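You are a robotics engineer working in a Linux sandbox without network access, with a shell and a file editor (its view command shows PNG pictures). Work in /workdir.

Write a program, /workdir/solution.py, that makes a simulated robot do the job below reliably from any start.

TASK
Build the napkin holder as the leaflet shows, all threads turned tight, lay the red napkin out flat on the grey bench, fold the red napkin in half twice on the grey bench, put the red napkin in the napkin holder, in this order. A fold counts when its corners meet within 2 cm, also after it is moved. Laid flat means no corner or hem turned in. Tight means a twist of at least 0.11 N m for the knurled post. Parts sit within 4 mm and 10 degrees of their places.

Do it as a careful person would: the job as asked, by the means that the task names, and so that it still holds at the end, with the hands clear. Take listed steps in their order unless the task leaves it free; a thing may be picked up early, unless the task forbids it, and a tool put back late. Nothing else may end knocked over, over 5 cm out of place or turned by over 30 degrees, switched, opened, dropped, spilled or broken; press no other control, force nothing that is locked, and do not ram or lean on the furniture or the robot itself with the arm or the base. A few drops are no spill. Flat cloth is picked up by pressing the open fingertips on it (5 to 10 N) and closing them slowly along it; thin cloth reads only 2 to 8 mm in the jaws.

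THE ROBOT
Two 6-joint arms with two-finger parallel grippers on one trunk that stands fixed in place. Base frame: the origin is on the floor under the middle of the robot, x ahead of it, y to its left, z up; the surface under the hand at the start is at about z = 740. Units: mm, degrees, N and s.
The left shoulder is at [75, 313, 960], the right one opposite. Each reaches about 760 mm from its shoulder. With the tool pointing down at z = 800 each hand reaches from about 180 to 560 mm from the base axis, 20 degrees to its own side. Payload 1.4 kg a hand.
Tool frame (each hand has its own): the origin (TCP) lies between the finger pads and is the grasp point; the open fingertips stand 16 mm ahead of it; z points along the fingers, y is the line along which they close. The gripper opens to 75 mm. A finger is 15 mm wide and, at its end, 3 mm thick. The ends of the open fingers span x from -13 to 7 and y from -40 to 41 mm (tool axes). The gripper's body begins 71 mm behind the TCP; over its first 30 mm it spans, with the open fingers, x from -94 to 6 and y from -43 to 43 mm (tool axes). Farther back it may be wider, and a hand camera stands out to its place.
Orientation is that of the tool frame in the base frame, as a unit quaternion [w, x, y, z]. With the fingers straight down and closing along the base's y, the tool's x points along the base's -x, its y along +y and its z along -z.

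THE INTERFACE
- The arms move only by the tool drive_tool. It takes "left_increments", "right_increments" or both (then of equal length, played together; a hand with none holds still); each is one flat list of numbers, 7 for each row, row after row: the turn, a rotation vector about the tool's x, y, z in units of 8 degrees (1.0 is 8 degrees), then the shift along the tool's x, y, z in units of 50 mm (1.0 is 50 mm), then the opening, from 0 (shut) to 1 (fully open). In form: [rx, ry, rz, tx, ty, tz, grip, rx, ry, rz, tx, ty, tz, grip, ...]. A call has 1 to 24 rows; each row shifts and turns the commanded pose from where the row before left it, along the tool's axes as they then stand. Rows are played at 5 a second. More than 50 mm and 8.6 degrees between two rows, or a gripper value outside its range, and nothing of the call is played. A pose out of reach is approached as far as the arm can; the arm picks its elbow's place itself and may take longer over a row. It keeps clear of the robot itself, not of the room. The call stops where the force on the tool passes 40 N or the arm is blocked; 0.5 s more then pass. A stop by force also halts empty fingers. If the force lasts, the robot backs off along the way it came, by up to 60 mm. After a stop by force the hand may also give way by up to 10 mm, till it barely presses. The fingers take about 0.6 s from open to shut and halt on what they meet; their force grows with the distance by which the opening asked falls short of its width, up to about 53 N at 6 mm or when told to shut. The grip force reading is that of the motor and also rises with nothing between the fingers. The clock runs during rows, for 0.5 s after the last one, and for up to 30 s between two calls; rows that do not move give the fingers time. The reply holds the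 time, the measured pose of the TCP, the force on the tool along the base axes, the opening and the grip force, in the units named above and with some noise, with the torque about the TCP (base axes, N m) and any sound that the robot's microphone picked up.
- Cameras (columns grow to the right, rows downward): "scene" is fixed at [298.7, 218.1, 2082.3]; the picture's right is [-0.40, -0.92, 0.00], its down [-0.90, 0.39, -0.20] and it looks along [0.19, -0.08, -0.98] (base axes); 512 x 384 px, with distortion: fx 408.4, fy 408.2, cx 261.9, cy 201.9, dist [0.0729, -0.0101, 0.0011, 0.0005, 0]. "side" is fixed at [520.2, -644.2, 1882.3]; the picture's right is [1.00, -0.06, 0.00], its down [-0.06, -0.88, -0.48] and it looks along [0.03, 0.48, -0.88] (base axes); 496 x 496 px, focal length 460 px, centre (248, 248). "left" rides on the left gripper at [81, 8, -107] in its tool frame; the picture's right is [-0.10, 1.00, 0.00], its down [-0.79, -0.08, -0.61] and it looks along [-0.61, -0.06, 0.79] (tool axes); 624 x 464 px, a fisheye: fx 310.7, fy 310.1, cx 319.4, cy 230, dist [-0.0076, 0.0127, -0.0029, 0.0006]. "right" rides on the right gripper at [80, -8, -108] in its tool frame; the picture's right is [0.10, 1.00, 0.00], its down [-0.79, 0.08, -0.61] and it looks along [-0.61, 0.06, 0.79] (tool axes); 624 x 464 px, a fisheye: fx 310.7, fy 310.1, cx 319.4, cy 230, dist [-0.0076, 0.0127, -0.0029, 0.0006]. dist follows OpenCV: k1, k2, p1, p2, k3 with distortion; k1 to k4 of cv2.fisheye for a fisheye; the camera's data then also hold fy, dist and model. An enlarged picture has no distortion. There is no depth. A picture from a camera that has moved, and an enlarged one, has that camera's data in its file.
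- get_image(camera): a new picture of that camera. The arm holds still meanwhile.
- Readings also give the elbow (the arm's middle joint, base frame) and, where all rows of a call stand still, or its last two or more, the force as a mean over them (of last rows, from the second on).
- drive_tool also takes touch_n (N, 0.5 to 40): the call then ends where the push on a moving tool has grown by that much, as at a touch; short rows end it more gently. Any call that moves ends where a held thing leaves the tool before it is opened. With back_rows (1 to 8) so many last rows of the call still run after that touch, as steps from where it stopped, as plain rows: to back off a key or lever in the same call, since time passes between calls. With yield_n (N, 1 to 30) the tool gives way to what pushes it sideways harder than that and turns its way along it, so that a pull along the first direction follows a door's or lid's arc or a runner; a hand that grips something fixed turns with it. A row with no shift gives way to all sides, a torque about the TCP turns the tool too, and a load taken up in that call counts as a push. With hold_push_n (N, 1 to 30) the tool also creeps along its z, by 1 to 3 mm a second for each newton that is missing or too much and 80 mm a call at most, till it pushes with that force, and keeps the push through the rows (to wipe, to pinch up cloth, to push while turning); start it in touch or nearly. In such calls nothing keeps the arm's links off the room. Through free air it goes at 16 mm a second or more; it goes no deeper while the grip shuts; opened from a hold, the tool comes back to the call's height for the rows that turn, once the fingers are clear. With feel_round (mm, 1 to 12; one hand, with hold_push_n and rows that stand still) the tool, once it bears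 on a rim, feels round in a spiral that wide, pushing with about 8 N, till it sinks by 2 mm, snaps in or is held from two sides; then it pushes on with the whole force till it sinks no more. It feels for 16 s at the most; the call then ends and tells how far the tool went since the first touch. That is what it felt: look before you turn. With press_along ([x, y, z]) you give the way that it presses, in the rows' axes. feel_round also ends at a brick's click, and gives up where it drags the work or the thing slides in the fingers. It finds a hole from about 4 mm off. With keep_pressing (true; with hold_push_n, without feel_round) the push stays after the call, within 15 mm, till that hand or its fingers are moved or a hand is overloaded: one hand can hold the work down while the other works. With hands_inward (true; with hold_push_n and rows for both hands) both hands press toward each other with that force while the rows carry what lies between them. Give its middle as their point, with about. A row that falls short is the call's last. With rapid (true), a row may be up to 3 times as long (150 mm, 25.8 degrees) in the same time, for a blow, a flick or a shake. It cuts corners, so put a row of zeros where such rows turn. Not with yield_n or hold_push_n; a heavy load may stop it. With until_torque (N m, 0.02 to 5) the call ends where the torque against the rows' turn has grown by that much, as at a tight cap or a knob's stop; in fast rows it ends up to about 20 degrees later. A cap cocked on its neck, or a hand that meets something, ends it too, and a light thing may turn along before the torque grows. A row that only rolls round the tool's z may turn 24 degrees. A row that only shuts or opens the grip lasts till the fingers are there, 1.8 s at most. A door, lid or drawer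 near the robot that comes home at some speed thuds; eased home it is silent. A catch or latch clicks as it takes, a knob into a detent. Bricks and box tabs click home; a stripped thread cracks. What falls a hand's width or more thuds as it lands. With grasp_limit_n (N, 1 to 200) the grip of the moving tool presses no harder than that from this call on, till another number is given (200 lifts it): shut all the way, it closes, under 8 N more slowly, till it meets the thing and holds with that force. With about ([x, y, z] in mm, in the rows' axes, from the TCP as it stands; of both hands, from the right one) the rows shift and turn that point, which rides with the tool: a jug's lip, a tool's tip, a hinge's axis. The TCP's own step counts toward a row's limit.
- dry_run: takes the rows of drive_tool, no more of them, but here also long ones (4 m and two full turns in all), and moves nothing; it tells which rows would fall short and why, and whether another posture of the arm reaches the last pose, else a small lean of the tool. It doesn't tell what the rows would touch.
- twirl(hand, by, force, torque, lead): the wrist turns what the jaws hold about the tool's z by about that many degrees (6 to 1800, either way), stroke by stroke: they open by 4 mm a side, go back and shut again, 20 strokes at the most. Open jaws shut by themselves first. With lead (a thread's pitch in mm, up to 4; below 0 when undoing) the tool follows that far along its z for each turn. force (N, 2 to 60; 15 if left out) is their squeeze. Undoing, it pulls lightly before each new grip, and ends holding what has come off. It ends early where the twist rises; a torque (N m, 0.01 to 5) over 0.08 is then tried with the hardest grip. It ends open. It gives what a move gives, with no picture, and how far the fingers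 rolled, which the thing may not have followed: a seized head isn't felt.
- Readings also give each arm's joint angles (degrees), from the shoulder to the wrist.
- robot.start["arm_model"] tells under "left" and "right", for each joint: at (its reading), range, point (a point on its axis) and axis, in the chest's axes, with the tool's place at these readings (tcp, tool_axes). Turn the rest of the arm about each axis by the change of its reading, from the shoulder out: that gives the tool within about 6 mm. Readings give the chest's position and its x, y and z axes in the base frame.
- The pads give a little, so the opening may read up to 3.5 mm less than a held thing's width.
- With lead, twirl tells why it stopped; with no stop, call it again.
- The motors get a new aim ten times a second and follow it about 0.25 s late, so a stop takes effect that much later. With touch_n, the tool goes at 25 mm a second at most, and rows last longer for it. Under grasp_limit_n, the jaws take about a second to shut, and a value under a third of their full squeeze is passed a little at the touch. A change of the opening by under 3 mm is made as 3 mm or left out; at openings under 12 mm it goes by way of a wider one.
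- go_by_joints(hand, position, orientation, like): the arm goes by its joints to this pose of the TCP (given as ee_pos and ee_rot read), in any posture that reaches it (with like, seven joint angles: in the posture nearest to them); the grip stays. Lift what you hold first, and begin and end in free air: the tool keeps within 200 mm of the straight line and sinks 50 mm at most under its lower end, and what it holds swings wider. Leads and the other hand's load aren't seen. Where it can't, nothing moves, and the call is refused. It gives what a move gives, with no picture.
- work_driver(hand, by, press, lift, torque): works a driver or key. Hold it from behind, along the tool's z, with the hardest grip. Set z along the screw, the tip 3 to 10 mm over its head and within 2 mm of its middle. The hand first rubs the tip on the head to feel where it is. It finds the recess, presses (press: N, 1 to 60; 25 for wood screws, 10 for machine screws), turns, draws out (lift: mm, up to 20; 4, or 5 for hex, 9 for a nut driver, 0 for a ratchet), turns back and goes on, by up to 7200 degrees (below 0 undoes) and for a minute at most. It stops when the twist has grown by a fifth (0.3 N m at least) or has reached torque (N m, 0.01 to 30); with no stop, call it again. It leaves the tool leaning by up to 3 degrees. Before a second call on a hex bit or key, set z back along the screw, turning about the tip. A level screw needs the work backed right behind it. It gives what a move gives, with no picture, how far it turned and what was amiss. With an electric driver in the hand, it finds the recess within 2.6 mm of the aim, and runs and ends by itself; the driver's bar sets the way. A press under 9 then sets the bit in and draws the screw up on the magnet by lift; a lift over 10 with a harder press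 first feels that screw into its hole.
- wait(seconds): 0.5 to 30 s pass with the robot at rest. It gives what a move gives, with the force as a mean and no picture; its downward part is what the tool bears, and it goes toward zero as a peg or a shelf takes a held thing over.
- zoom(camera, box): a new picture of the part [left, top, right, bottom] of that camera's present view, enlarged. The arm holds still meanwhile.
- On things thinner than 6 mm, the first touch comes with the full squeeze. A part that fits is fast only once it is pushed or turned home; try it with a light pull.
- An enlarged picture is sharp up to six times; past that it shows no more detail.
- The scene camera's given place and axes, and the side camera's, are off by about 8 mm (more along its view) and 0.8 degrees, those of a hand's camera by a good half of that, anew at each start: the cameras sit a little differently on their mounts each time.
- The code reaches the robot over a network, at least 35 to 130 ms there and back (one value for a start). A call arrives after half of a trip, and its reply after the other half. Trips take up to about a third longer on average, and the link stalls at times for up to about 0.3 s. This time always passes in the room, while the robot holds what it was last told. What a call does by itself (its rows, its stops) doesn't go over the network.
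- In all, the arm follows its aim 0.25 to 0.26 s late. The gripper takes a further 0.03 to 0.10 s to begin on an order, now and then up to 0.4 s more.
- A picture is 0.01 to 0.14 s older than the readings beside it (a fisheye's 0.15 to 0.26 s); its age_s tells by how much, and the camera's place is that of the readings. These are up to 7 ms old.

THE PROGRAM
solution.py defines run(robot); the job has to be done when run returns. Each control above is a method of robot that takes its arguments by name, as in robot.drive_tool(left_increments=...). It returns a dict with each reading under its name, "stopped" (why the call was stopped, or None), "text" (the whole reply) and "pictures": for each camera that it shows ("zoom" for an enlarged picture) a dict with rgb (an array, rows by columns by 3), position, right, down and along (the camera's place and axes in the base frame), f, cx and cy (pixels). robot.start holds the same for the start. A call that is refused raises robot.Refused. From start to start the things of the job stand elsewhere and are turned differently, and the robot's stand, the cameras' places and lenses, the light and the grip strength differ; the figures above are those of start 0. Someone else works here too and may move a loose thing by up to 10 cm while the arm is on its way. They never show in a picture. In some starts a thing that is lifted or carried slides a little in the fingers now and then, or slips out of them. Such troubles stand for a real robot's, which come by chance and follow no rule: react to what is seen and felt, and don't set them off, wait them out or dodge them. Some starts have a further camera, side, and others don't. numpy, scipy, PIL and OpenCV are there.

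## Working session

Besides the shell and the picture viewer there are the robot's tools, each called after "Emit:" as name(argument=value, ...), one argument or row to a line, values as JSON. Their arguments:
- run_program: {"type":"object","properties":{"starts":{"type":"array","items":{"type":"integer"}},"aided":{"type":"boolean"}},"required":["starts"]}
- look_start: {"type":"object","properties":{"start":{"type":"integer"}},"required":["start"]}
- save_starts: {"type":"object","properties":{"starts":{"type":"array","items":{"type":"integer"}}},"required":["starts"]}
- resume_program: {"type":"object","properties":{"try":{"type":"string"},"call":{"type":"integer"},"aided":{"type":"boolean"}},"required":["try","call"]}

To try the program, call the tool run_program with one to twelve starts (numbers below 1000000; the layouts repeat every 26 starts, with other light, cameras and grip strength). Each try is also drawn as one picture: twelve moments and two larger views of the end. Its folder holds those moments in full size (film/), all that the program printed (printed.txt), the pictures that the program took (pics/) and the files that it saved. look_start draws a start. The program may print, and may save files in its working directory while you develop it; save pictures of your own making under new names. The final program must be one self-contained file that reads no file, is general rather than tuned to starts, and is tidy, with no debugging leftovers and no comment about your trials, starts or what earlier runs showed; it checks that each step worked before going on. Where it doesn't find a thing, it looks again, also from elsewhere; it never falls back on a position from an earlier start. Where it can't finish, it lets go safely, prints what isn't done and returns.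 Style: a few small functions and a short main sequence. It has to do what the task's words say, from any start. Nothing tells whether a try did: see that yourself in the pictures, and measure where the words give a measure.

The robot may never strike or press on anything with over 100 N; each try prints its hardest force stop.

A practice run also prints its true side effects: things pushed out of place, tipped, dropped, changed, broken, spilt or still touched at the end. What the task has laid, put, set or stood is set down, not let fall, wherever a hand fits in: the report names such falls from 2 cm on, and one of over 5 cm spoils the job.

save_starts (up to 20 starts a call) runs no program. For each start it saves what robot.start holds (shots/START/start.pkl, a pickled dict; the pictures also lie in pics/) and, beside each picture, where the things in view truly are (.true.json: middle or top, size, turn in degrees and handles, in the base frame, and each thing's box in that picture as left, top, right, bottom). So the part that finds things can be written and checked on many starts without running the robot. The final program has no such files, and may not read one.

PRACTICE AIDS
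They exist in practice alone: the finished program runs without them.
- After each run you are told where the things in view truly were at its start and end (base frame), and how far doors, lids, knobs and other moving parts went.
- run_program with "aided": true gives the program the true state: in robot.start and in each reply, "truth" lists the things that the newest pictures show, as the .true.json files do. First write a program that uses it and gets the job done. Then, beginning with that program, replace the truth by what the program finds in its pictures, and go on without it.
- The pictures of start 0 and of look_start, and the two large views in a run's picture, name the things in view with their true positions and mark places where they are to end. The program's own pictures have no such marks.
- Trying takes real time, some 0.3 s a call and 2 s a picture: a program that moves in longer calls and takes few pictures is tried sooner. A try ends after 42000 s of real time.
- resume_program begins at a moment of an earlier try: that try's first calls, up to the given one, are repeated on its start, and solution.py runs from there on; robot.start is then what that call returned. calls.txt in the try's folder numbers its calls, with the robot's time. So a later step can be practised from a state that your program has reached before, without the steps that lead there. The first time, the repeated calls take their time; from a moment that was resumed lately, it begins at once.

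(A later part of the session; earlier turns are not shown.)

```bash
cd /workdir; head -60 runs/004_start0/printed.txt | cut -c1-220; python3 dev/mont.py dev/a.png 3 1 runs/004_start0/pics/00[1-9]_right.png
```

```text
/workdir/runs/004_start0 2
right t 1.8 real 1.04 cmd [ 400. -250.  950.] err [-2.4 -3.1  0.6] rot [-0.7 -0.3 -0.3] F [-3.7, 0.1, -0.3] [7.3, 25.0, 0.0, 80.6, 74.2, 90.7, 7.6] None
img 0.7482089996337891
right t 3.0 real 0.61 cmd [ 450. -250.  900.] err [-2.  -1.5 -0.4] rot [-0.7  0.  -0.3] F [-7.5, -0.1, -1.4] [6.7, 38.4, 0.0, 71.5, 70.2, 90.7, 6.9] None
img 0.631542444229126
right t 4.7 real 0.88 cmd [ 450. -250.  900.] err [ 0.1 -1.  -3.1] rot [-0.2  0.6 -0.2] F [-1.2, 1.0, -1.2] [10.4, 38.2, 0.0, 72.6, 69.9, 90.1, -29.5] None
img 0.624579906463623
right t 7.7 real 1.53 cmd [ 450. -250.  900.] err [-1.9  0.4 -2.6] rot [0.2 0.4 0.5] F [-3.4, 0.4, -0.5] [3.0, 36.0, 0.0, 76.0, 68.4, 89.9, 42.5] None
img 0.8337650299072266
right t 9.4 real 0.93 cmd [ 450. -250.  900.] err [-1.5  0.9 -2.2] rot [-0.1  0.6  0.6] F [2.8, 0.9, 0.0] [1.1, 30.0, 0.0, 85.3, 65.3, 90.1, 80.6] None
img 0.7336513996124268
right t 12.4 real 1.67 cmd [ 520. -200.  860.] err [ 0.5 -0.6  3. ] rot [ 0.   0.  -0.3] F [-6.5, -2.1, -0.9] [11.1, 69.1, 0.0, 23.5, 87.4, 90.0, 11.4] None
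img 0.6499700546264648
right t 14.2 real 0.96 cmd [ 350. -300.  860.] err [-0.3  1.1  0.6] rot [-0.1  0.5 -0.2] F [5.2, 0.4, -0.6] [0.3, 19.5, 0.0, 109.7, 51.3, 90.1, 0.5] None
img 0.7617101669311523
right t 15.7 real 0.85 cmd [ 350. -150.  860.] err [-0.3  0.6  2.1] rot [ 0.1 -0.2 -0.1] F [-5.4, -2.7, -1.4] [27.8, 26.0, 0.0, 99.8, 54.0, 90.1, -2.0] None
img 0.6444909572601318
right t 16.7 real 0.50 cmd [ 350. -150.  860.] err [-0.1  1.4  2.1] rot [ 0.2 -0.3 -0.2] F [-1.3, -1.3, 1.3] [27.8, 26.0, 0.0, 99.8, 53.8, 90.0, -2.0] None
right t 17.5 real 0.51 cmd [ 352. -150.  860.] err [-0.4  1.5  1.4] rot [ 0.  -0.1 -0.2] F [-1.2, -1.7, 0.0] [27.8, 26.5, 0.0, 99.3, 54.0, 90.0, -2.0] None
right t 18.3 real 0.51 cmd [ 354. -150.  860.] err [-0.5  0.9  1.3] rot [ 0.  -0.1 -0.1] F [-6.5, -3.1, -2.5] [27.5, 26.8, 0.0, 98.8, 54.2, 90.0, -2.3] None
right t 19.1 real 0.49 cmd [ 356. -150.  860.] err [-0.5  1.5  1.1] rot [ 0.2 -0.2 -0.1] F [-2.4, 0.5, 0.8] [27.5, 27.1, 0.0, 98.3, 54.3, 90.0, -2.4] None
right t 20.0 real 0.48 cmd [ 358. -150.  860.] err [-0.9  2.   0.6] rot [ 0.  -0.1 -0.1] F [-2.6, -0.6, -0.9] [27.4, 27.6, 0.0, 97.7, 54.4, 90.0, -2.5] None
right t 20.8 real 0.65 cmd [ 356. -150.  860.] err [0.3 1.9 0.1] rot [ 0.  -0.1 -0.1] F [2.6, 1.1, 0.1] [27.5, 27.6, 0.0, 98.0, 54.4, 90.0, -2.5] None
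right t 21.6 real 0.50 cmd [ 354. -150.  860.] err [-2.  -0.2 -1.9] rot [-0.1  0.6  0. ] F [-5.2, -1.4, -1.1] [27.4, 27.5, 0.0, 98.7, 54.4, 89.9, -2.6] None
right t 22.4 real 0.49 cmd [ 352. -150.  860.] err [-0.4  0.8 -1.2] rot [-0.1  0.6  0.1] F [3.7, 1.7, -0.2] [27.6, 27.3, 0.0, 98.8, 54.4, 90.0, -2.5] None
right t 23.3 real 0.51 cmd [ 350. -150.  860.] err [-0.2  0.1 -0.6] rot [-0.1  0.6  0.2] F [3.1, 0.9, -0.7] [27.7, 26.9, 0.0, 99.3, 54.3, 90.0, -2.5] None
right t 24.1 real 0.48 cmd [ 348. -150.  860.] err [ 0.7 -0.2 -1.5] rot [-0.3  0.5  0.2] F [3.6, 1.2, -0.8] [27.8, 26.8, 0.0, 99.6, 54.2, 90.0, -2.4] None
right t 24.9 real 0.49 cmd [ 346. -150.  860.] err [-0.4  0.  -1.3] rot [-0.3  0.5  0.2] F [4.9, 1.4, 0.9] [28.0, 26.3, 0.0, 100.5, 53.9, 90.0, -2.2] None
right t 25.8 real 0.48 cmd [ 346. -148.  860.] err [-1.  -1.2 -1.6] rot [-0.3  0.6  0.2] F [1.4, 0.6, -0.7] [28.1, 26.3, 0.0, 100.4, 54.0, 90.0, -2.1] None
right t 26.6 real 0.61 cmd [ 346. -146.  860.] err [-1.6 -1.2 -1.2] rot [-0.3  0.5  0.2] F [-0.2, 0.1, -1.3] [28.4, 26.3, 0.0, 100.3, 54.0, 90.0, -1.7] None
right t 27.4 real 0.44 cmd [ 346. -144.  860.] err [-1.3 -0.9 -0.5] rot [-0.1  0.4  0.3] F [-1.0, -0.8, 0.4] [28.7, 26.3, 0.0, 100.1, 54.0, 90.0, -1.5] None
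right t 28.2 real 0.44 cmd [ 346. -142.  860.] err [-0.6 -0.5  0.4] rot [0.1 0.1 0.3] F [-1.7, -0.9, -0.3] [29.0, 26.4, 0.0, 99.8, 54.0, 89.9, -1.2] None
right t 29.1 real 0.44 cmd [ 346. -144.  860.] err [-0.2  0.6  0.4] rot [0.1 0.1 0.1] F [-0.3, 0.4, 0.2] [28.8, 26.3, 0.0, 99.8, 54.0, 89.9, -1.3] None
right t 29.9 real 0.43 cmd [ 346. -146.  860.] err [-0.5  1.8  0. ] rot [-0.1  0.2  0.1] F [1.6, 0.6, -0.1] [28.8, 26.3, 0.0, 99.9, 54.0, 90.0, -1.3] None
right t 30.7 real 0.44 cmd [ 346. -148.  860.] err [-1.1  0.4 -0.9] rot [-0.3  0.5  0. ] F [0.4, 1.1, -1.2] [28.4, 26.3, 0.0, 100.2, 54.0, 90.0, -1.6] None
right t 31.6 real 0.44 cmd [ 346. -150.  860.] err [-0.3  1.  -0.5] rot [-0.1  0.4 -0.1] F [1.6, 1.5, 0.3] [28.1, 26.2, 0.0, 100.3, 54.0, 90.0, -1.9] None
right t 32.4 real 0.59 cmd [ 346. -150.  862.] err [-1.   1.4 -1.5] rot [-0.1  0.4  0.1] F [5.7, 1.8, -1.1] [28.2, 26.0, 0.0, 100.3, 54.1, 90.0, -1.9] None
right t 33.2 real 0.45 cmd [ 346. -150.  864.] err [-1.2  0.8 -2.4] rot [-0.1  0.4  0. ] F [0.7, 0.0, -0.2] [28.1, 25.9, 0.0, 100.3, 54.4, 90.0, -1.9] None
right t 34.1 real 0.45 cmd [ 346. -150.  866.] err [-1.4  0.5 -3.9] rot [-0.3  0.5  0. ] F [0.7, -0.6, -1.0] [28.1, 25.8, 0.0, 100.3, 54.5, 90.0, -1.9] None
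right t 34.9 real 0.42 cmd [ 346. -150.  868.] err [-1.3  0.5 -3.6] rot [-0.1  0.4  0. ] F [0.0, -0.3, -0.7] [28.1, 25.6, 0.0, 100.0, 54.9, 90.0, -1.9] None
right t 35.7 real 0.44 cmd [ 346. -150.  866.] err [-1.   0.5 -1.8] rot [-0.1  0.4  0. ] F [0.6, 0.8, -0.1] [28.1, 25.6, 0.0, 100.0, 54.8, 90.0, -1.9] None
right t 36.5 real 0.44 cmd [ 346. -150.  864.] err [-0.8  0.7  0. ] rot [-0.2  0.3  0. ] F [0.0, 0.9, 0.0] [28.1, 25.6, 0.0, 100.0, 54.7, 90.0, -1.9] None
right t 37.4 real 0.44 cmd [ 346. -150.  862.] err [-0.5  0.9  1.2] rot [-0.1  0.2  0. ] F [5.1, 3.5, 1.0] [28.1, 25.6, 0.0, 100.3, 54.4, 90.0, -1.9] None
right t 38.2 real 0.59 cmd [ 346. -150.  860.] err [-0.7  0.1  2.1] rot [-0.2  0.3  0. ] F [-0.2, 0.6, 0.1] [28.0, 25.6, 0.0, 100.5, 54.2, 90.0, -2.0] None
right t 39.6 real 0.76 cmd [350. -30. 790.] err [-1.  -1.6  1.4] rot [-0.1  0.2  0.2] F [-0.3, -0.1, 1.9] [38.9, 44.5, 0.0, 86.9, 48.9, 90.0, 38.7] None
right t 41.0 real 0.72 cmd [350. -30. 740.] err [-0.2 -0.4 43. ] rot [0.1 0.1 0.2] F [0.9, 0.9, -2.1] [38.9, 45.5, 0.0, 87.1, 47.4, 89.9, 38.7] stopped in row 1 (right hand): the force on the tool changed by as much as w
time: 41.0
left_ee_pos: [238.6, 491.3, 958.8]
left_ee_rot: [-0.004, -0.002, 1.0, 0.004]
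left_wrist_force: [0.2, 0.6, 0.5]
left_moment: [0.03, -0.05, 0.0]
left_grip_width: 75.0
left_grasp_force: 0.0
left_joint angles: [-40.3, 5.0, 0.0, 104.3, 70.7, 90.7, -40.1]
left_elbow: [92.8, 327.8, 1222.7]
right_ee_pos: [349.8, -30.4, 783.0]
right_ee_rot: [-0.001, -0.002, 1.0, 0.001]
right_wrist_force: [0.9, 0.9, -2.1]
right_moment: [-0.01, -0.04, 0.06]
right_grip_width: 0.0
```

View /workdir/dev/a.png

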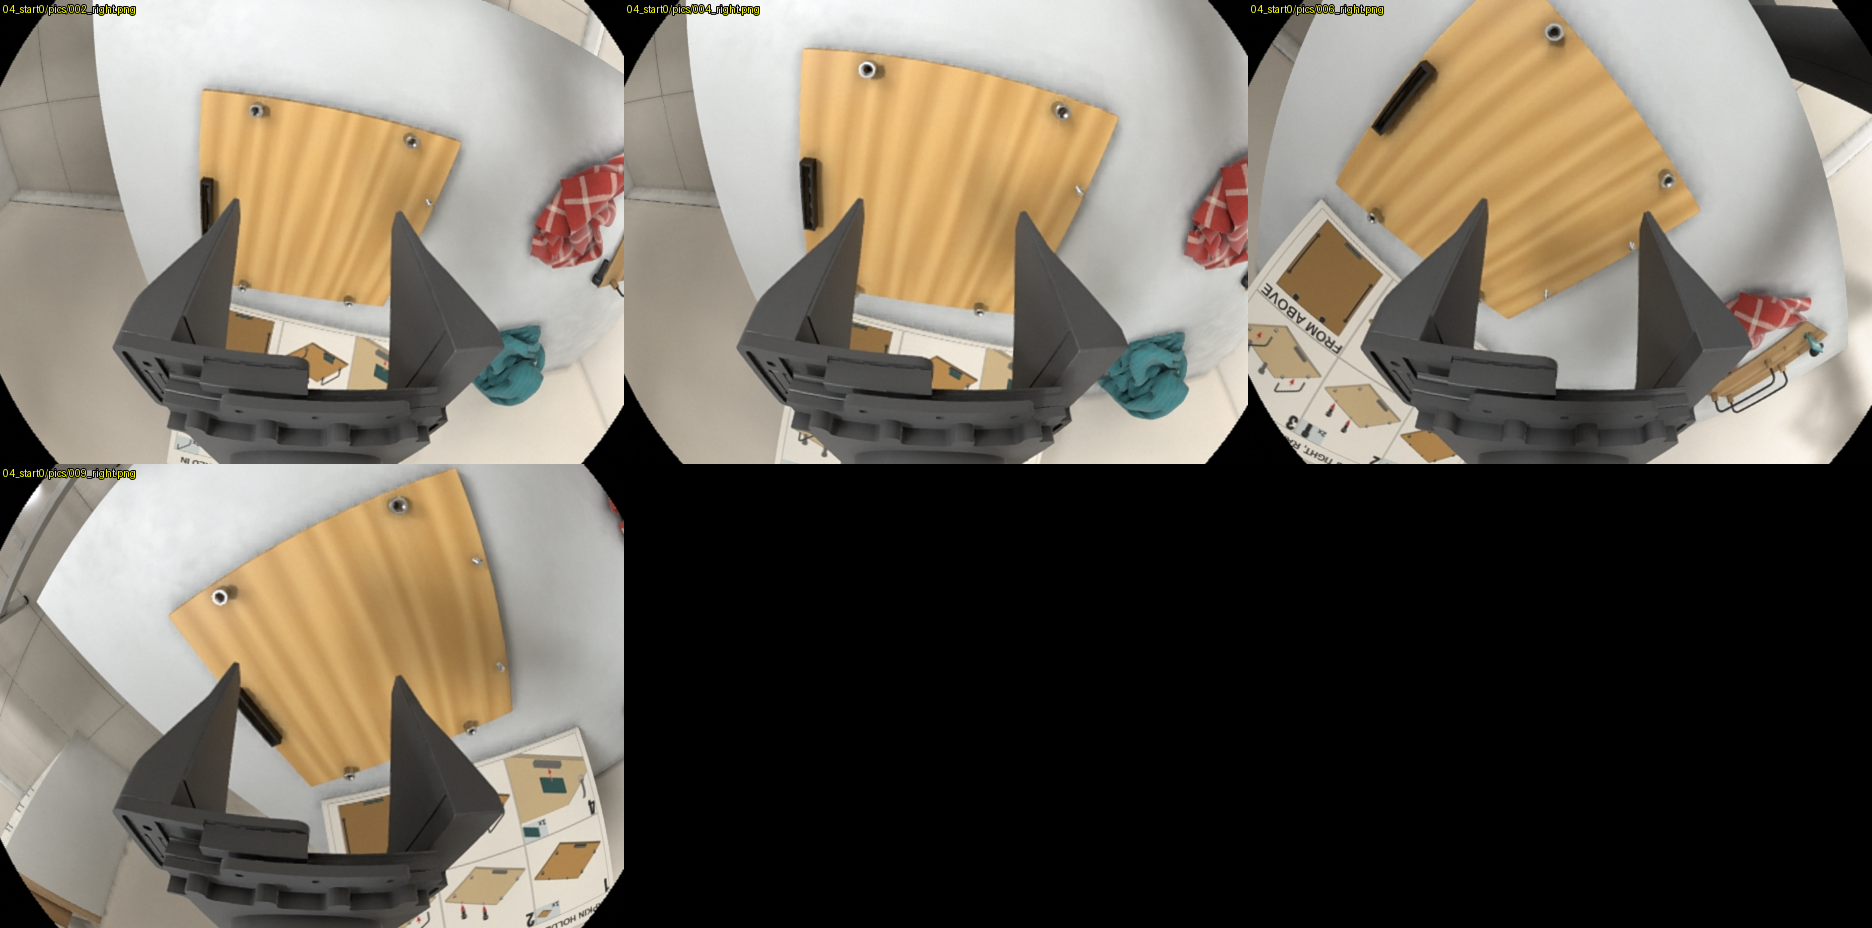

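View /workdir/runs/004_start0/film.png

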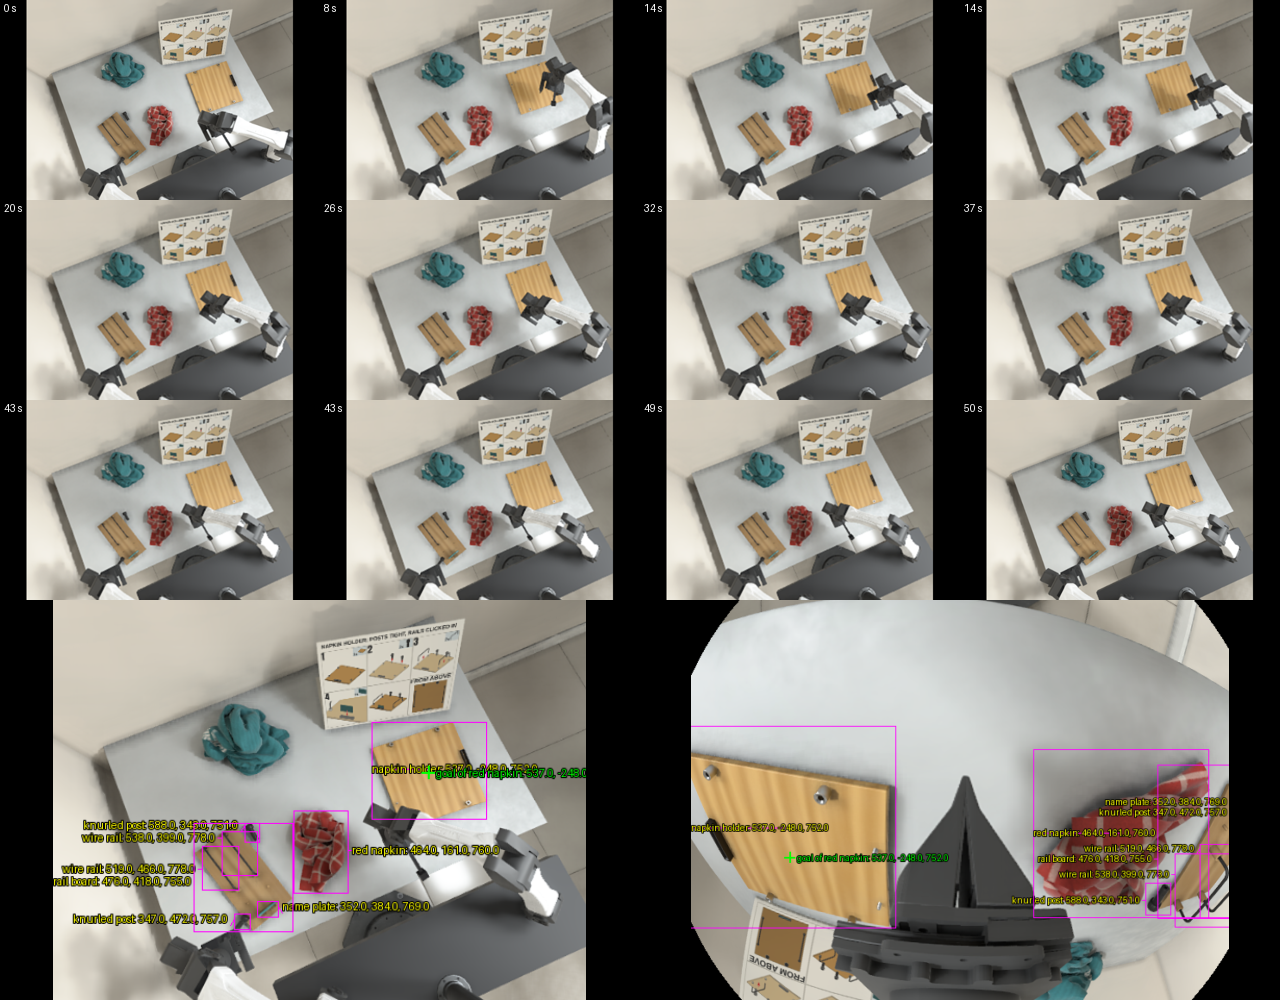

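```bash
cd /workdir && cat > dev/kin0.py <<'E'
import pickle,numpy as np
from scipy.spatial.transform import Rotation as Rot
np.set_printoptions(precision=2,suppress=True,linewidth=150)
def fk(m,q):
    R=np.eye(3);t=np.zeros(3);pts=[];ax=[]
    for i in range(7):
        p=np.array(m['point'][i]);a=np.array(m['axis'][i])
        pts.append(R@p+t);ax.append(R@a)
        if i==2: continue
        r=Rot.from_rotvec(a/np.linalg.norm(a)*np.radians(q[i]-m['at'][i])).as_matrix()
        t=t+R@(p-r@p);R=R@r
    return R@np.array(m['tcp'])+t,R@np.array(m['tool_axes']).T,np.array(pts),np.array(ax)
for i in (0,5,18):
  s=pickle.load(open(f'shots/{i}/start.pkl','rb'))
  for h in('left','right'):
    p,R,pts,ax=fk(s['arm_model'][h],[0,0,0,90,90,90,0])
    print(i,h,p,R.round(3).tolist());print(np.c_[pts,ax])
E
python3 dev/kin0.py | head -34
```

```text
0 left [281.01 299.97  83.72] [[-1.0, 0.0, 0.0], [0.0, 1.0, -0.0], [-0.0, 0.0, -1.0]]
[[ 60.   300.   -40.9    0.     0.    -1.  ]
 [ 80.01 299.96   0.    -0.     1.     0.  ]
 [ 80.01 299.96   0.     0.     0.     0.  ]
 [ 79.98 300.   263.99  -0.     1.     0.  ]
 [324.96 299.96 324.02  -0.     1.    -0.  ]
 [364.48 299.97 250.06   1.     0.     0.  ]
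 [324.96 300.01 214.71  -0.     0.     1.  ]]
0 right [ 280.95 -299.96   83.72] [[-1.0, 0.0, -0.0], [0.0, 1.0, 0.0], [0.0, 0.0, -1.0]]
[[  60.   -300.    -40.9     0.      0.      1.  ]
 [  80.01 -300.      0.      0.      1.      0.  ]
 [  80.01 -300.      0.      0.      0.      0.  ]
 [  79.96 -300.    264.      0.      1.     -0.  ]
 [ 325.03 -299.99  324.01    0.      1.     -0.  ]
 [ 364.49 -300.07  249.99   -1.      0.      0.  ]
 [ 324.99 -299.98  214.71   -0.      0.     -1.  ]]
5 left [281.01 300.03  83.67] [[-1.0, 0.0, -0.0], [0.0, 1.0, 0.0], [0.0, 0.0, -1.0]]
[[ 60.   300.   -40.9    0.     0.    -1.  ]
 [ 80.02 299.96   0.     0.     1.     0.  ]
 [ 80.02 299.96   0.     0.     0.     0.  ]
 [ 80.04 299.98 263.95   0.     1.    -0.  ]
 [324.99 300.04 323.95   0.     1.    -0.  ]
 [364.51 299.99 249.99   1.     0.    -0.  ]
 [325.05 300.03 214.73   0.    -0.     1.  ]]
5 right [ 281.   -299.95   83.68] [[-1.0, 0.0, -0.0], [0.0, 1.0, -0.0], [0.0, -0.0, -1.0]]
[[  60.   -300.    -40.9     0.      0.      1.  ]
 [  79.95 -300.      0.     -0.      1.      0.  ]
 [  79.95 -300.      0.      0.      0.      0.  ]
 [  80.   -299.94  264.05   -0.      1.     -0.  ]
 [ 325.05 -299.95  323.98   -0.      1.     -0.  ]
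 [ 364.47 -299.98  250.     -1.     -0.      0.  ]
 [ 325.01 -300.02  214.68   -0.     -0.     -1.  ]]
18 left [280.98 300.01  83.66] [[-1.0, 0.0, 0.0], [0.0, 1.0, -0.0], [-0.0, -0.0, -1.0]]
[[ 60.   300.   -40.9    0.     0.    -1.  ]
```

```bash
cd /workdir && cat > dev/kin1.py <<'E'
import numpy as np, json
from scipy.spatial.transform import Rotation as Rot
D=np.diag([-1.,1,-1])
def rz(a): return Rot.from_euler('z',a,degrees=True).as_matrix()
def ry(a): return Rot.from_euler('y',a,degrees=True).as_matrix()
LO=np.array([-148,-88,2,-88,2,-118]);HI=np.array([173,118,175,88,178,118])
def ik(h,p,R):
    s=1 if h=='left' else -1
    w=p+R@[-44,0,-166.3]-[60,300*s,960]
    a1=np.degrees(np.arctan2(w[1],w[0]))
    phi,a6,a7=Rot.from_matrix(rz(-a1)@R@D).as_euler('YXZ',degrees=True)
    r=np.hypot(w[0],w[1])-20+74*np.sin(np.radians(phi)); z=w[2]+74*np.cos(np.radians(phi))
    d=np.hypot(r,z);L1,L2=264,252.24
    if d>=L1+L2: return None
    e=np.degrees(np.arccos((d*d-L1*L1-L2*L2)/(2*L1*L2)))
    j2=np.degrees(np.arctan2(r,z)-np.arccos((d*d+L1*L1-L2*L2)/(2*L1*d)))
    j4=e+13.76
    return np.array([-s*a1,j2,j4,phi-j2-j4+180,90+s*a6,s*a7])
def marg(h,p,R):
    q=ik(h,np.array(p,float),R)
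    return -99 if q is None else min((q-LO).min(),(HI-q).min())
if __name__=='__main__':
    print(ik('right',np.array([267.8,-57.9,986.5]),D), ik('left',np.array([238.6,491.2,958.8]),D), ik('right',np.array([450.,-251,897]),rz(40)@D))
    for z in (756,775,800,830,860,900,950,1000,1100):
      for tilt in (0,10,20,30,45):
        out=[]
        for yaw in (0,45,90,110):
            ok=[r for r in range(60,760,4) if marg('right',[60+r,-300,z],ry(-tilt)@rz(yaw)@D)>1]
            out.append((ok[0],ok[-1]) if ok else None)
        print(z,tilt,out)
    for i in range(26):
        t=json.load(open(f'shots/{i}/pics/000_scene.true.json'))['things']
        h=t[0];c=np.array(h['centre']);R=rz(h['yaw'])
        d=lambda v:int(np.linalg.norm((c+R@v)[:2]-[60,-300]))
        b=[x for x in t if x['name']=='grey bench'][0]
        print(i,'studs',d([57,135,0]),d([-57,135,0]),'rails',d([133,0,0]),d([-133,0,0]),'slot',d([0,-133,0]),'edge',b['top'][0]-395,'posts',[int(np.hypot(x['centre'][0]-60,x['centre'][1]-300)) for x in t if 'post' in x['name']])
E
python3 dev/kin1.py
```

```text
[43.87487827 17.06675589 83.41470042 79.51854369 90.         43.87487827] [-40.66059387   4.85464815 104.3544184   70.79093345  90.
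 -40.66059387] [ 10.33694051  37.45022116  73.6633814   68.88639743  90.
 -29.66305949]
756 0 [(60, 488), (68, 500), (92, 532), (108, 548)]
756 10 [(100, 532), (108, 544), (136, 572), (156, 588)]
756 20 [(144, 572), (152, 584), (180, 616), (200, 628)]
756 30 [(188, 616), (200, 628), (224, 652), (236, 664)]
756 45 [(252, 672), (256, 680), (60, 700), (60, 712)]
775 0 [(60, 488), (60, 500), (80, 528), (96, 544)]
775 10 [(88, 528), (96, 540), (124, 572), (144, 588)]
775 20 [(132, 572), (144, 584), (172, 612), (192, 628)]
775 30 [(180, 616), (192, 624), (220, 652), (236, 664)]
775 45 [(248, 672), (256, 680), (60, 704), (60, 712)]
800 0 [(60, 484), (60, 496), (60, 528), (60, 540)]
800 10 [(60, 524), (60, 536), (92, 568), (116, 584)]
800 20 [(100, 568), (112, 580), (152, 612), (172, 624)]
800 30 [(160, 612), (172, 624), (208, 652), (228, 664)]
800 45 [(240, 672), (248, 680), (60, 704), (60, 712)]
830 0 [(60, 480), (60, 492), (60, 520), (60, 536)]
830 10 [(60, 520), (60, 532), (60, 564), (60, 580)]
830 20 [(60, 564), (60, 576), (60, 604), (60, 620)]
830 30 [(76, 608), (60, 616), (60, 648), (60, 660)]
830 45 [(216, 668), (60, 676), (60, 700), (60, 712)]
860 0 [(60, 468), (60, 480), (60, 512), (60, 528)]
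860 10 [(60, 512), (60, 524), (60, 556), (60, 572)]
860 20 [(60, 556), (60, 568), (60, 600), (60, 616)]
860 30 [(64, 600), (60, 612), (60, 640), (60, 656)]
860 45 [(132, 664), (60, 672), (60, 696), (60, 708)]
900 0 [(60, 448), (60, 460), (60, 492), (60, 508)]
900 10 [(60, 500), (60, 512), (60, 544), (60, 560)]
900 20 [(60, 544), (60, 556), (60, 588), (60, 604)]
900 30 [(60, 588), (60, 600), (68, 632), (80, 648)]
900 45 [(116, 652), (96, 664), (92, 692), (60, 704)]
950 0 [(60, 412), (60, 424), (68, 452), (84, 468)]
950 10 [(60, 472), (60, 488), (64, 520), (80, 536)]
950 20 [(60, 520), (60, 532), (76, 568), (88, 584)]
950 30 [(60, 568), (72, 580), (92, 612), (104, 628)]
950 45 [(88, 636), (104, 648), (120, 676), (128, 692)]
1000 0 [(104, 344), (112, 356), (140, 388), (156, 404)]
1000 10 [(80, 432), (84, 444), (108, 480), (120, 496)]
1000 20 [(64, 492), (76, 504), (100, 540), (112, 560)]
1000 30 [(60, 540), (84, 552), (108, 588), (116, 608)]
1000 45 [(88, 612), (108, 628), (128, 656), (136, 672)]
1100 0 [None, None, None, None]
1100 10 [None, None, None, None]
1100 20 [(200, 356), (200, 376), (204, 432), (208, 456)]
1100 30 [(128, 456), (140, 476), (156, 516), (160, 536)]
1100 45 [(88, 544), (124, 560), (144, 600), (152, 616)]
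0 studs 574 472 rails 610 350 slot 472 edge 253.0 posts [529, 334]
1 studs 319 428 rails 329 547 slot 517 edge 203.0 posts [307, 371]
2 studs 477 562 rails 329 561 slot 396 edge 253.0 posts [380, 619]
3 studs 406 315 rails 547 382 slot 562 edge 253.0 posts [596, 335]
4 studs 592 531 rails 550 376 slot 364 edge 203.0 posts [250, 395]
5 studs 559 445 rails 645 386 slot 560 edge 303.0 posts [581, 486]
6 studs 380 469 rails 236 480 slot 329 edge 153.0 posts [316, 180]
7 studs 425 332 rails 450 194 slot 313 edge 153.0 posts [371, 347]
8 studs 350 323 rails 504 461 slot 596 edge 203.0 posts [383, 346]
9 studs 377 265 rails 487 262 slot 450 edge 153.0 posts [338, 462]
10 studs 473 461 rails 372 338 slot 199 edge 203.0 posts [344, 456]
11 studs 320 363 rails 447 517 slot 594 edge 303.0 posts [467, 283]
12 studs 327 440 rails 255 516 slot 430 edge 203.0 posts [414, 306]
13 studs 323 340 rails 466 492 slot 593 edge 253.0 posts [526, 363]
14 studs 476 522 rails 325 461 slot 273 edge 203.0 posts [300, 397]
15 studs 506 392 rails 599 345 slot 525 edge 253.0 posts [310, 475]
16 studs 357 424 rails 457 576 slot 624 edge 303.0 posts [548, 419]
17 studs 489 381 rails 547 281 slot 436 edge 203.0 posts [224, 359]
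18 studs 386 272 rails 477 230 slot 415 edge 85.0 posts [714, 705]
19 studs 427 324 rails 473 208 slot 357 edge 153.0 posts [243, 135]
20 studs 554 568 rails 424 464 slot 294 edge 203.0 posts [217, 288]
21 studs 501 405 rails 526 271 slot 383 edge 153.0 posts [292, 378]
22 studs 463 544 rails 312 535 slot 365 edge 253.0 posts [335, 394]
23 studs 326 427 rails 203 467 slot 346 edge 153.0 posts [276, 229]
24 studs 553 573 rails 419 475 slot 299 edge 253.0 posts [309, 457]
25 studs 317 364 rails 441 519 slot 591 edge 303.0 posts [377, 457]/workdir/dev/kin1.py:15: RuntimeWarning: invalid value encountered in arccos
  e=np.degrees(np.arccos((d*d-L1*L1-L2*L2)/(2*L1*L2)))
/workdir/dev/kin1.py:16: RuntimeWarning: invalid value encountered in arccos
  j2=np.degrees(np.arctan2(r,z)-np.arccos((d*d+L1*L1-L2*L2)/(2*L1*d)))
```

```bash
mkdir -p /workdir/src && cd /workdir && cat > src/a_geometry.py <<'E'
"""Build the napkin holder, spread the red napkin, fold it twice and lay it in the holder."""
import itertools

import cv2
import numpy as np
from scipy import ndimage
from scipy.optimize import least_squares
from scipy.spatial.transform import Rotation

# ---------------------------------------------------------------- geometry
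# Poses are 4 x 4 matrices in the base frame; lengths are in mm, angles in degrees.

BENCH_Z = 740.0
X, Y, Z = np.eye(3)
DOWN = np.diag([-1.0, 1.0, -1.0, 1.0])


class Failed(Exception):
    """A step did not work."""


def unit(v):
    v = np.asarray(v, float)
    return v / np.maximum(np.linalg.norm(v, axis=-1, keepdims=True), 1e-9)


def norm(v):
    return np.linalg.norm(v, axis=-1)


def wrap(degrees):
    return (degrees + 180.0) % 360.0 - 180.0


def heading(v):
    return float(np.degrees(np.arctan2(v[1], v[0])))


def pose(position=(0, 0, 0), rotation=None):
    out = np.eye(4)
    out[:3, 3] = position
    if rotation is not None:
        out[:3, :3] = rotation[:3, :3]
    return out


def shift(x=0.0, y=0.0, z=0.0):
    return pose((x, y, z))


def turn(axis, degrees):
    return pose(rotation=cv2.Rodrigues(np.radians(degrees) * unit(axis))[0])


def twist(v):
    """The pose for a shift (first three) and a rotation vector (last three)."""
    return pose(v[:3], cv2.Rodrigues(np.radians(np.asarray(v[3:6], float)))[0])


def untwist(t):
    return np.r_[t[:3, 3], Rotation.from_matrix(t[:3, :3]).as_rotvec(degrees=True)]


def inv(t):
    return pose(-t[:3, :3].T @ t[:3, 3], t[:3, :3].T)


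def carry(t, points):
    return np.asarray(points, float) @ t[:3, :3].T + t[:3, 3]


def at(t):
    return t[:3, 3].copy()


def moved(t, by):
    return pose(at(t) + by, t)


def blend(a, b, share):
    step = untwist(inv(a) @ b)
    return a @ twist(step * share)


def apart(a, b):
    """Distance and angle between two poses."""
    step = untwist(inv(a) @ b)
    return norm(step[:3]), norm(step[3:])


def flat_pose(x, y, yaw, z=BENCH_Z):
    return shift(x, y, z) @ turn(Z, yaw)


def frame(position, z_axis, y_hint):
    z_axis = unit(z_axis)
    x_axis = unit(np.cross(y_hint, z_axis))
    return pose(position, np.c_[x_axis, np.cross(z_axis, x_axis), z_axis])


# ---------------------------------------------------------------- arm kinematics
# Joint angles are those of the right arm; the left arm is its mirror image.

JOINT_LOW = np.array([-148.0, -88, 2, -88, 2, -118])
JOINT_HIGH = np.array([173.0, 118, 175, 88, 178, 118])
UPPER_ARM, FOREARM, FOREARM_CRANK = 264.0, 252.24, 13.76
WRIST_DROP, WRIST_IN_TOOL = 74.0, np.array([-44.0, 0.0, -166.3])


def shoulder(side):
    return np.array([60.0, 300.0 * side, 960.0])


def arm_frames(side, q):
    """Poses of the shoulder, elbow, wrist and tool; side is 1 for left and -1 for right."""
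    upper = pose(shoulder(side)) @ turn(Z, -side * q[0]) @ shift(20) @ turn(Y, q[1])
    fore = upper @ shift(z=UPPER_ARM) @ turn(Y, q[2] - 90)
    wrist = fore @ shift(245, 0, 60) @ turn(Y, q[3] - 90)
    hand = wrist @ shift(z=-WRIST_DROP) @ turn(X, side * (q[4] - 90)) @ turn(Z, side * q[5])
    return upper, fore, wrist, hand @ DOWN @ pose(-WRIST_IN_TOOL)


def forward(side, q):
    return arm_frames(side, q)[-1]


def inverse(side, tools):
    """Joint angles for one or many tool poses; NaN where out of reach."""
    rot = tools[..., :3, :3]
    w = tools[..., :3, 3] + rot @ WRIST_IN_TOOL - shoulder(side)
    swing = np.arctan2(w[..., 1], w[..., 0])
    c, s = np.cos(swing)[..., None], np.sin(swing)[..., None]
    rot = rot @ DOWN[:3, :3]
    row0, row1 = c * rot[..., 0, :] + s * rot[..., 1, :], c * rot[..., 1, :] - s * rot[..., 0, :]
    pitch = np.arctan2(row0[..., 2], rot[..., 2, 2])
    lean = np.arcsin(np.clip(-row1[..., 2], -1, 1))
    roll = np.arctan2(row1[..., 0], row1[..., 1])
    r = np.hypot(w[..., 0], w[..., 1]) - 20 + WRIST_DROP * np.sin(pitch)
    z = w[..., 2] + WRIST_DROP * np.cos(pitch)
    d2 = r * r + z * z
    with np.errstate(invalid="ignore"):
        elbow = np.arccos((d2 - UPPER_ARM ** 2 - FOREARM ** 2) / (2 * UPPER_ARM * FOREARM))
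    lift = np.arctan2(r, z) - np.arctan2(FOREARM * np.sin(elbow), UPPER_ARM + FOREARM * np.cos(elbow))
    q = np.degrees(np.stack([-side * swing, lift, elbow, pitch - lift - elbow, side * lean, side * roll], -1))
    return q + [0, 0, FOREARM_CRANK, 180 - FOREARM_CRANK, 90, 0]


def slack(side, tools):
    """Degrees left to the nearest joint stop or the stretched elbow; negative where out of reach."""
    q = inverse(side, np.asarray(tools))
    room = np.minimum(q - JOINT_LOW, JOINT_HIGH - q)
    room[..., 2] = np.minimum(room[..., 2], (q[..., 2] - FOREARM_CRANK - 8) / 2)
    return np.nan_to_num(room.min(-1), nan=-99.0)


# ---------------------------------------------------------------- pictures

class View:
    """A picture with its camera; the camera's axes are right, down and along."""

    def __init__(self, data):
        self.rgb = np.ascontiguousarray(data["rgb"])
        axes = np.c_[data["right"], data["down"], data["along"]]
        self.pose = pose(data["position"], Rotation.from_matrix(axes).as_matrix())
        self.focal = np.array([data["f"], data.get("fy", data["f"])])
        self.centre = np.array([data["cx"], data["cy"]]) - 0.5
        self.dist = np.asarray(data.get("dist", np.zeros(5)), float)
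        self.fisheye = data.get("model") == "fisheye"
        self.size = np.array(self.rgb.shape[1::-1])

    def project(self, points):
        p = carry(inv(self.pose), points)
        k = self.dist
        if self.fisheye:
            r = np.maximum(norm(p[..., :2]), 1e-9)
            a = np.arctan2(r, p[..., 2])
            flat = p[..., :2] * (a * np.polyval([k[3], k[2], k[1], k[0], 1], a * a) / r)[..., None]
        else:
            flat = np.clip(p[..., :2] / np.maximum(p[..., 2:], 1e-3), -2, 2)
            x, y = flat[..., 0], flat[..., 1]
            r2 = x * x + y * y
            skew = np.stack([2 * k[2] * x * y + k[3] * (r2 + 2 * x * x), k[2] * (r2 + 2 * y * y) + 2 * k[3] * x * y], -1)
            flat = flat * np.polyval([k[4], k[1], k[0], 1], r2)[..., None] + skew
        return flat * self.focal + self.centre

    def rays(self, pixels):
        pixels = np.asarray(pixels, float)
        flat = (pixels - self.centre) / self.focal
        k = self.dist
        if self.fisheye:
            r = np.maximum(norm(flat), 1e-9)
            a = r
            for _ in range(5):
                a = r / np.polyval([k[3], k[2], k[1], k[0], 1], a * a)
            local = np.concatenate([flat * (np.sin(a) / r)[..., None], np.cos(a)[..., None]], -1)
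        else:
            flat = cv2.undistortPoints(flat.reshape(-1, 1, 2), np.eye(3), k).reshape(flat.shape)
            local = unit(np.concatenate([flat, np.ones_like(flat[..., :1])], -1))
        return local @ self.pose[:3, :3].T

    def on_level(self, pixels, z):
        rays = self.rays(pixels)
        return at(self.pose) + rays * ((z - self.pose[2, 3]) / rays[..., 2:])

    def inside(self, pixels, margin=2):
        return np.all((pixels >= margin) & (pixels <= self.size - 1 - margin), -1)


def sample(image, pixels):
    """Picture values at fractional pixels, given as rows by columns by 2."""
    return cv2.remap(image, np.asarray(pixels, np.float32), None, cv2.INTER_LINEAR)
E
cat > src/b_robot.py <<'E'


# ---------------------------------------------------------------- moving the arms

JAW_SPAN = 75.0


class Hand:
    """One arm: `read` is the pose that the motors report, `aim` the commanded one."""

    def __init__(self, rig, name, side):
        self.rig, self.name, self.side = rig, name, side
        self.update(rig.robot.start)
        self.aim = self.read.copy()
        self.opening = self.width if self.width > 70 else 0.0

    def update(self, reply):
        w, x, y, z = reply[self.name + "_ee_rot"]
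        self.read = pose(reply[self.name + "_ee_pos"], Rotation.from_quat([x, y, z, w]).as_matrix())
        self.width = reply[self.name + "_grip_width"]
        self.force = np.array(reply.get(self.name + "_mean force", reply[self.name + "_wrist_force"]))

    def line(self, goal, step=45.0, start=None):
        """Poses along the straight way to the goal."""
        start = self.aim if start is None else start
        length, angle = apart(start, goal)
        count = int(max(1, np.ceil(length / step), np.ceil(angle / 8.0)))
        return [blend(start, goal, (i + 1) / count) for i in range(count)]

    def rows(self, path):
        """Turn (pose, opening) pairs into increments and advance the commanded pose."""
        out = []
        for goal, opening in path:
            step = untwist(inv(self.aim) @ goal)
            out += [*(step[3:] / 8), *(step[:3] / 50), np.clip(opening / JAW_SPAN, 0, 1)]
            self.aim, self.opening = goal, opening
        return [float(v) for v in out]

    def follow(self, poses, opening=None, **options):
        opening = self.opening if opening is None else opening
        return self.rig.drive({self: [(p, opening) for p in poses]}, **options)

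    def go(self, goal, step=45.0, opening=None, **options):
        return self.follow(self.line(goal, step), opening, **options)


class Rig:
    """The robot with both hands and its cameras."""

    def __init__(self, robot):
        self.robot = robot
        self.left, self.right = Hand(self, "left", 1), Hand(self, "right", -1)
        self.hands = (self.left, self.right)

    def update(self, reply):
        for hand in self.hands:
            hand.update(reply)
        return reply

    def drive(self, paths, **options):
        count = max(len(path) for path in paths.values())
        paths = {hand: path + path[-1:] * (count - len(path)) for hand, path in paths.items()}
        for first in range(0, count, 24):
            rows = {hand.name + "_increments": hand.rows(path[first:first + 24]) for hand, path in paths.items()}
            reply = self.update(self.robot.drive_tool(**rows, **options))
            if reply["stopped"]:
                for hand in paths:
                    hand.aim = hand.read.copy()
                break
        return reply

    def picture(self, camera):
        return View(self.robot.get_image(camera=camera)["pictures"][camera])

    def zoom(self, camera, box):
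        return View(self.robot.zoom(camera=camera, box=[int(v) for v in box])["pictures"]["zoom"])
E
cat > dev/devtail.py <<'E'


import pickle as _pk, time as _tm
np.set_printoptions(precision=1, suppress=True, linewidth=170)
class _Log:
    """dev wrapper: records every call"""
    def __init__(s, robot):
        s._r = robot; s.start = robot.start; s.Refused = robot.Refused; s.n = 0; s.last = robot.start
        s.f = open('calls.pkl', 'wb'); _pk.dump(('start', {}, robot.start), s.f); s.t0 = _tm.time()
    def __getattr__(s, name):
        def call(**k):
            r = getattr(s._r, name)(**k); s.n += 1; s.last = r
            if 'truth' in r: s.truth = r['truth']
            _pk.dump((name, k, r), s.f); s.f.flush()
            if r.get('stopped'): print('   [%d stopped] %s' % (s.n, r['stopped'][:150]))
            for key in r:
                if 'sound' in key or 'heard' in key: print('   [%d %s] %s' % (s.n, key, r[key]))
            return r
        return call
def things(rig, name):
    return [t for t in getattr(rig.robot, 'truth', rig.robot.start.get('truth', [])) if t['name'] == name]
E
cat > build.py <<'E'
"""build.py [test.py]: concatenate src/*.py (+ dev tail + test) into solution.py"""
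import sys,glob
src=''.join(open(f).read() for f in sorted(glob.glob('/workdir/src/*.py')))
open('/workdir/dev/lib.py','w').write(src)
if len(sys.argv)>1:
    src+=open('/workdir/dev/devtail.py').read()+'\n'+''.join(open(f).read()+'\n' for f in sys.argv[1:])
compile(src,'solution.py','exec')
open('/workdir/solution.py','w').write(src)
E
mkdir -p tests; cat > tests/calib.py <<'E'
def run(robot):
    robot=_Log(robot); rig=Rig(robot); L,R=rig.hands
    H=things(rig,'napkin holder')[0]; c=np.array(H['centre'])
    rng=np.random.default_rng(1)
    def jgo(h,goal):
        q0,q1=inverse(h.side,h.aim),inverse(h.side,goal)
        n=2
        while True:
            P=[forward(h.side,q0+(q1-q0)*(i+1)/n) for i in range(n)]
            if all(a[0]<48 and a[1]<8.3 for a in map(apart,[h.aim]+P,P)): break
            n+=1
        h.follow(P+P[-1:])
    for h,n,c in ((R,22,c),(L,12,np.array(things(rig,'rail board')[0]['centre']))):
      k=0
      while k<n:
        p=c+rng.uniform([-200,-130,90],[30,130,220])
        T=pose(p)@turn(Y,rng.uniform(-35,15))@turn(X,rng.uniform(-25,25))@turn(Z,rng.uniform(-100,100))@DOWN
        cam=T@shift(80,0,-108); d=T[:3,:3]@unit([-0.25,0,1])
        if slack(h.side,T)<4 or d@unit(c-at(cam))<0.95 or p[0]<280 or p[0]>500: continue
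        jgo(h,T); rig.picture(h.name); k+=1
      jgo(h,shift(280,h.side*450,960)@DOWN)
    rig.picture('scene')
    # gripper shape
    for T in (shift(420,-250,950)@DOWN,shift(420,-250,950)@turn(Z,90)@DOWN,shift(480,-200,1000)@turn(Y,-90)@DOWN,shift(480,-200,1000)@turn(Y,-90)@turn(Z,90)@DOWN):
        jgo(R,T)
        for cam in ('side','scene'):
            v=View(robot.start['pictures'][cam]); u=v.project(carry(T,[0,0,-70]))
            rig.zoom(cam,[max(0,u[0]-70),max(0,u[1]-70),u[0]+70,u[1]+70])
    for o in (75,60,45,30,15,6,0):
        R.follow([R.aim]*4,opening=o); rig.picture('right')
E
python3 build.py tests/calib.py && cd dev && python3 -c "
from lib import *
q=np.array([10,20,80,30,70,40.])
for s in (1,-1): print(inverse(s,forward(s,q)))
print(forward(1,[-40.26, 4.97, 104.35, 70.74, 90.71, -40.1]).round(4),forward(-1,[44.0, 16.91, 83.6, 79.32, 90.23, 43.99]).round(4))"
```

```text
[10.         19.99999173 79.99922665 30.00078162 70.         40.        ]
[10.         19.99999173 79.99922665 30.00078162 70.         40.        ]
[[-1.000000e+00 -2.700000e-03 -8.800000e-03  2.387780e+02]
 [-2.800000e-03  1.000000e+00  8.800000e-03  4.912368e+02]
 [ 8.800000e-03  8.800000e-03 -9.999000e-01  9.586711e+02]
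 [ 0.000000e+00  0.000000e+00  0.000000e+00  1.000000e+00]] [[-1.000000e+00 -2.000000e-04  4.900000e-03  2.677559e+02]
 [-2.000000e-04  1.000000e+00 -8.000000e-04 -5.781820e+01]
 [-4.900000e-03 -8.000000e-04 -1.000000e+00  9.863748e+02]
 [ 0.000000e+00  0.000000e+00  0.000000e+00  1.000000e+00]]
```

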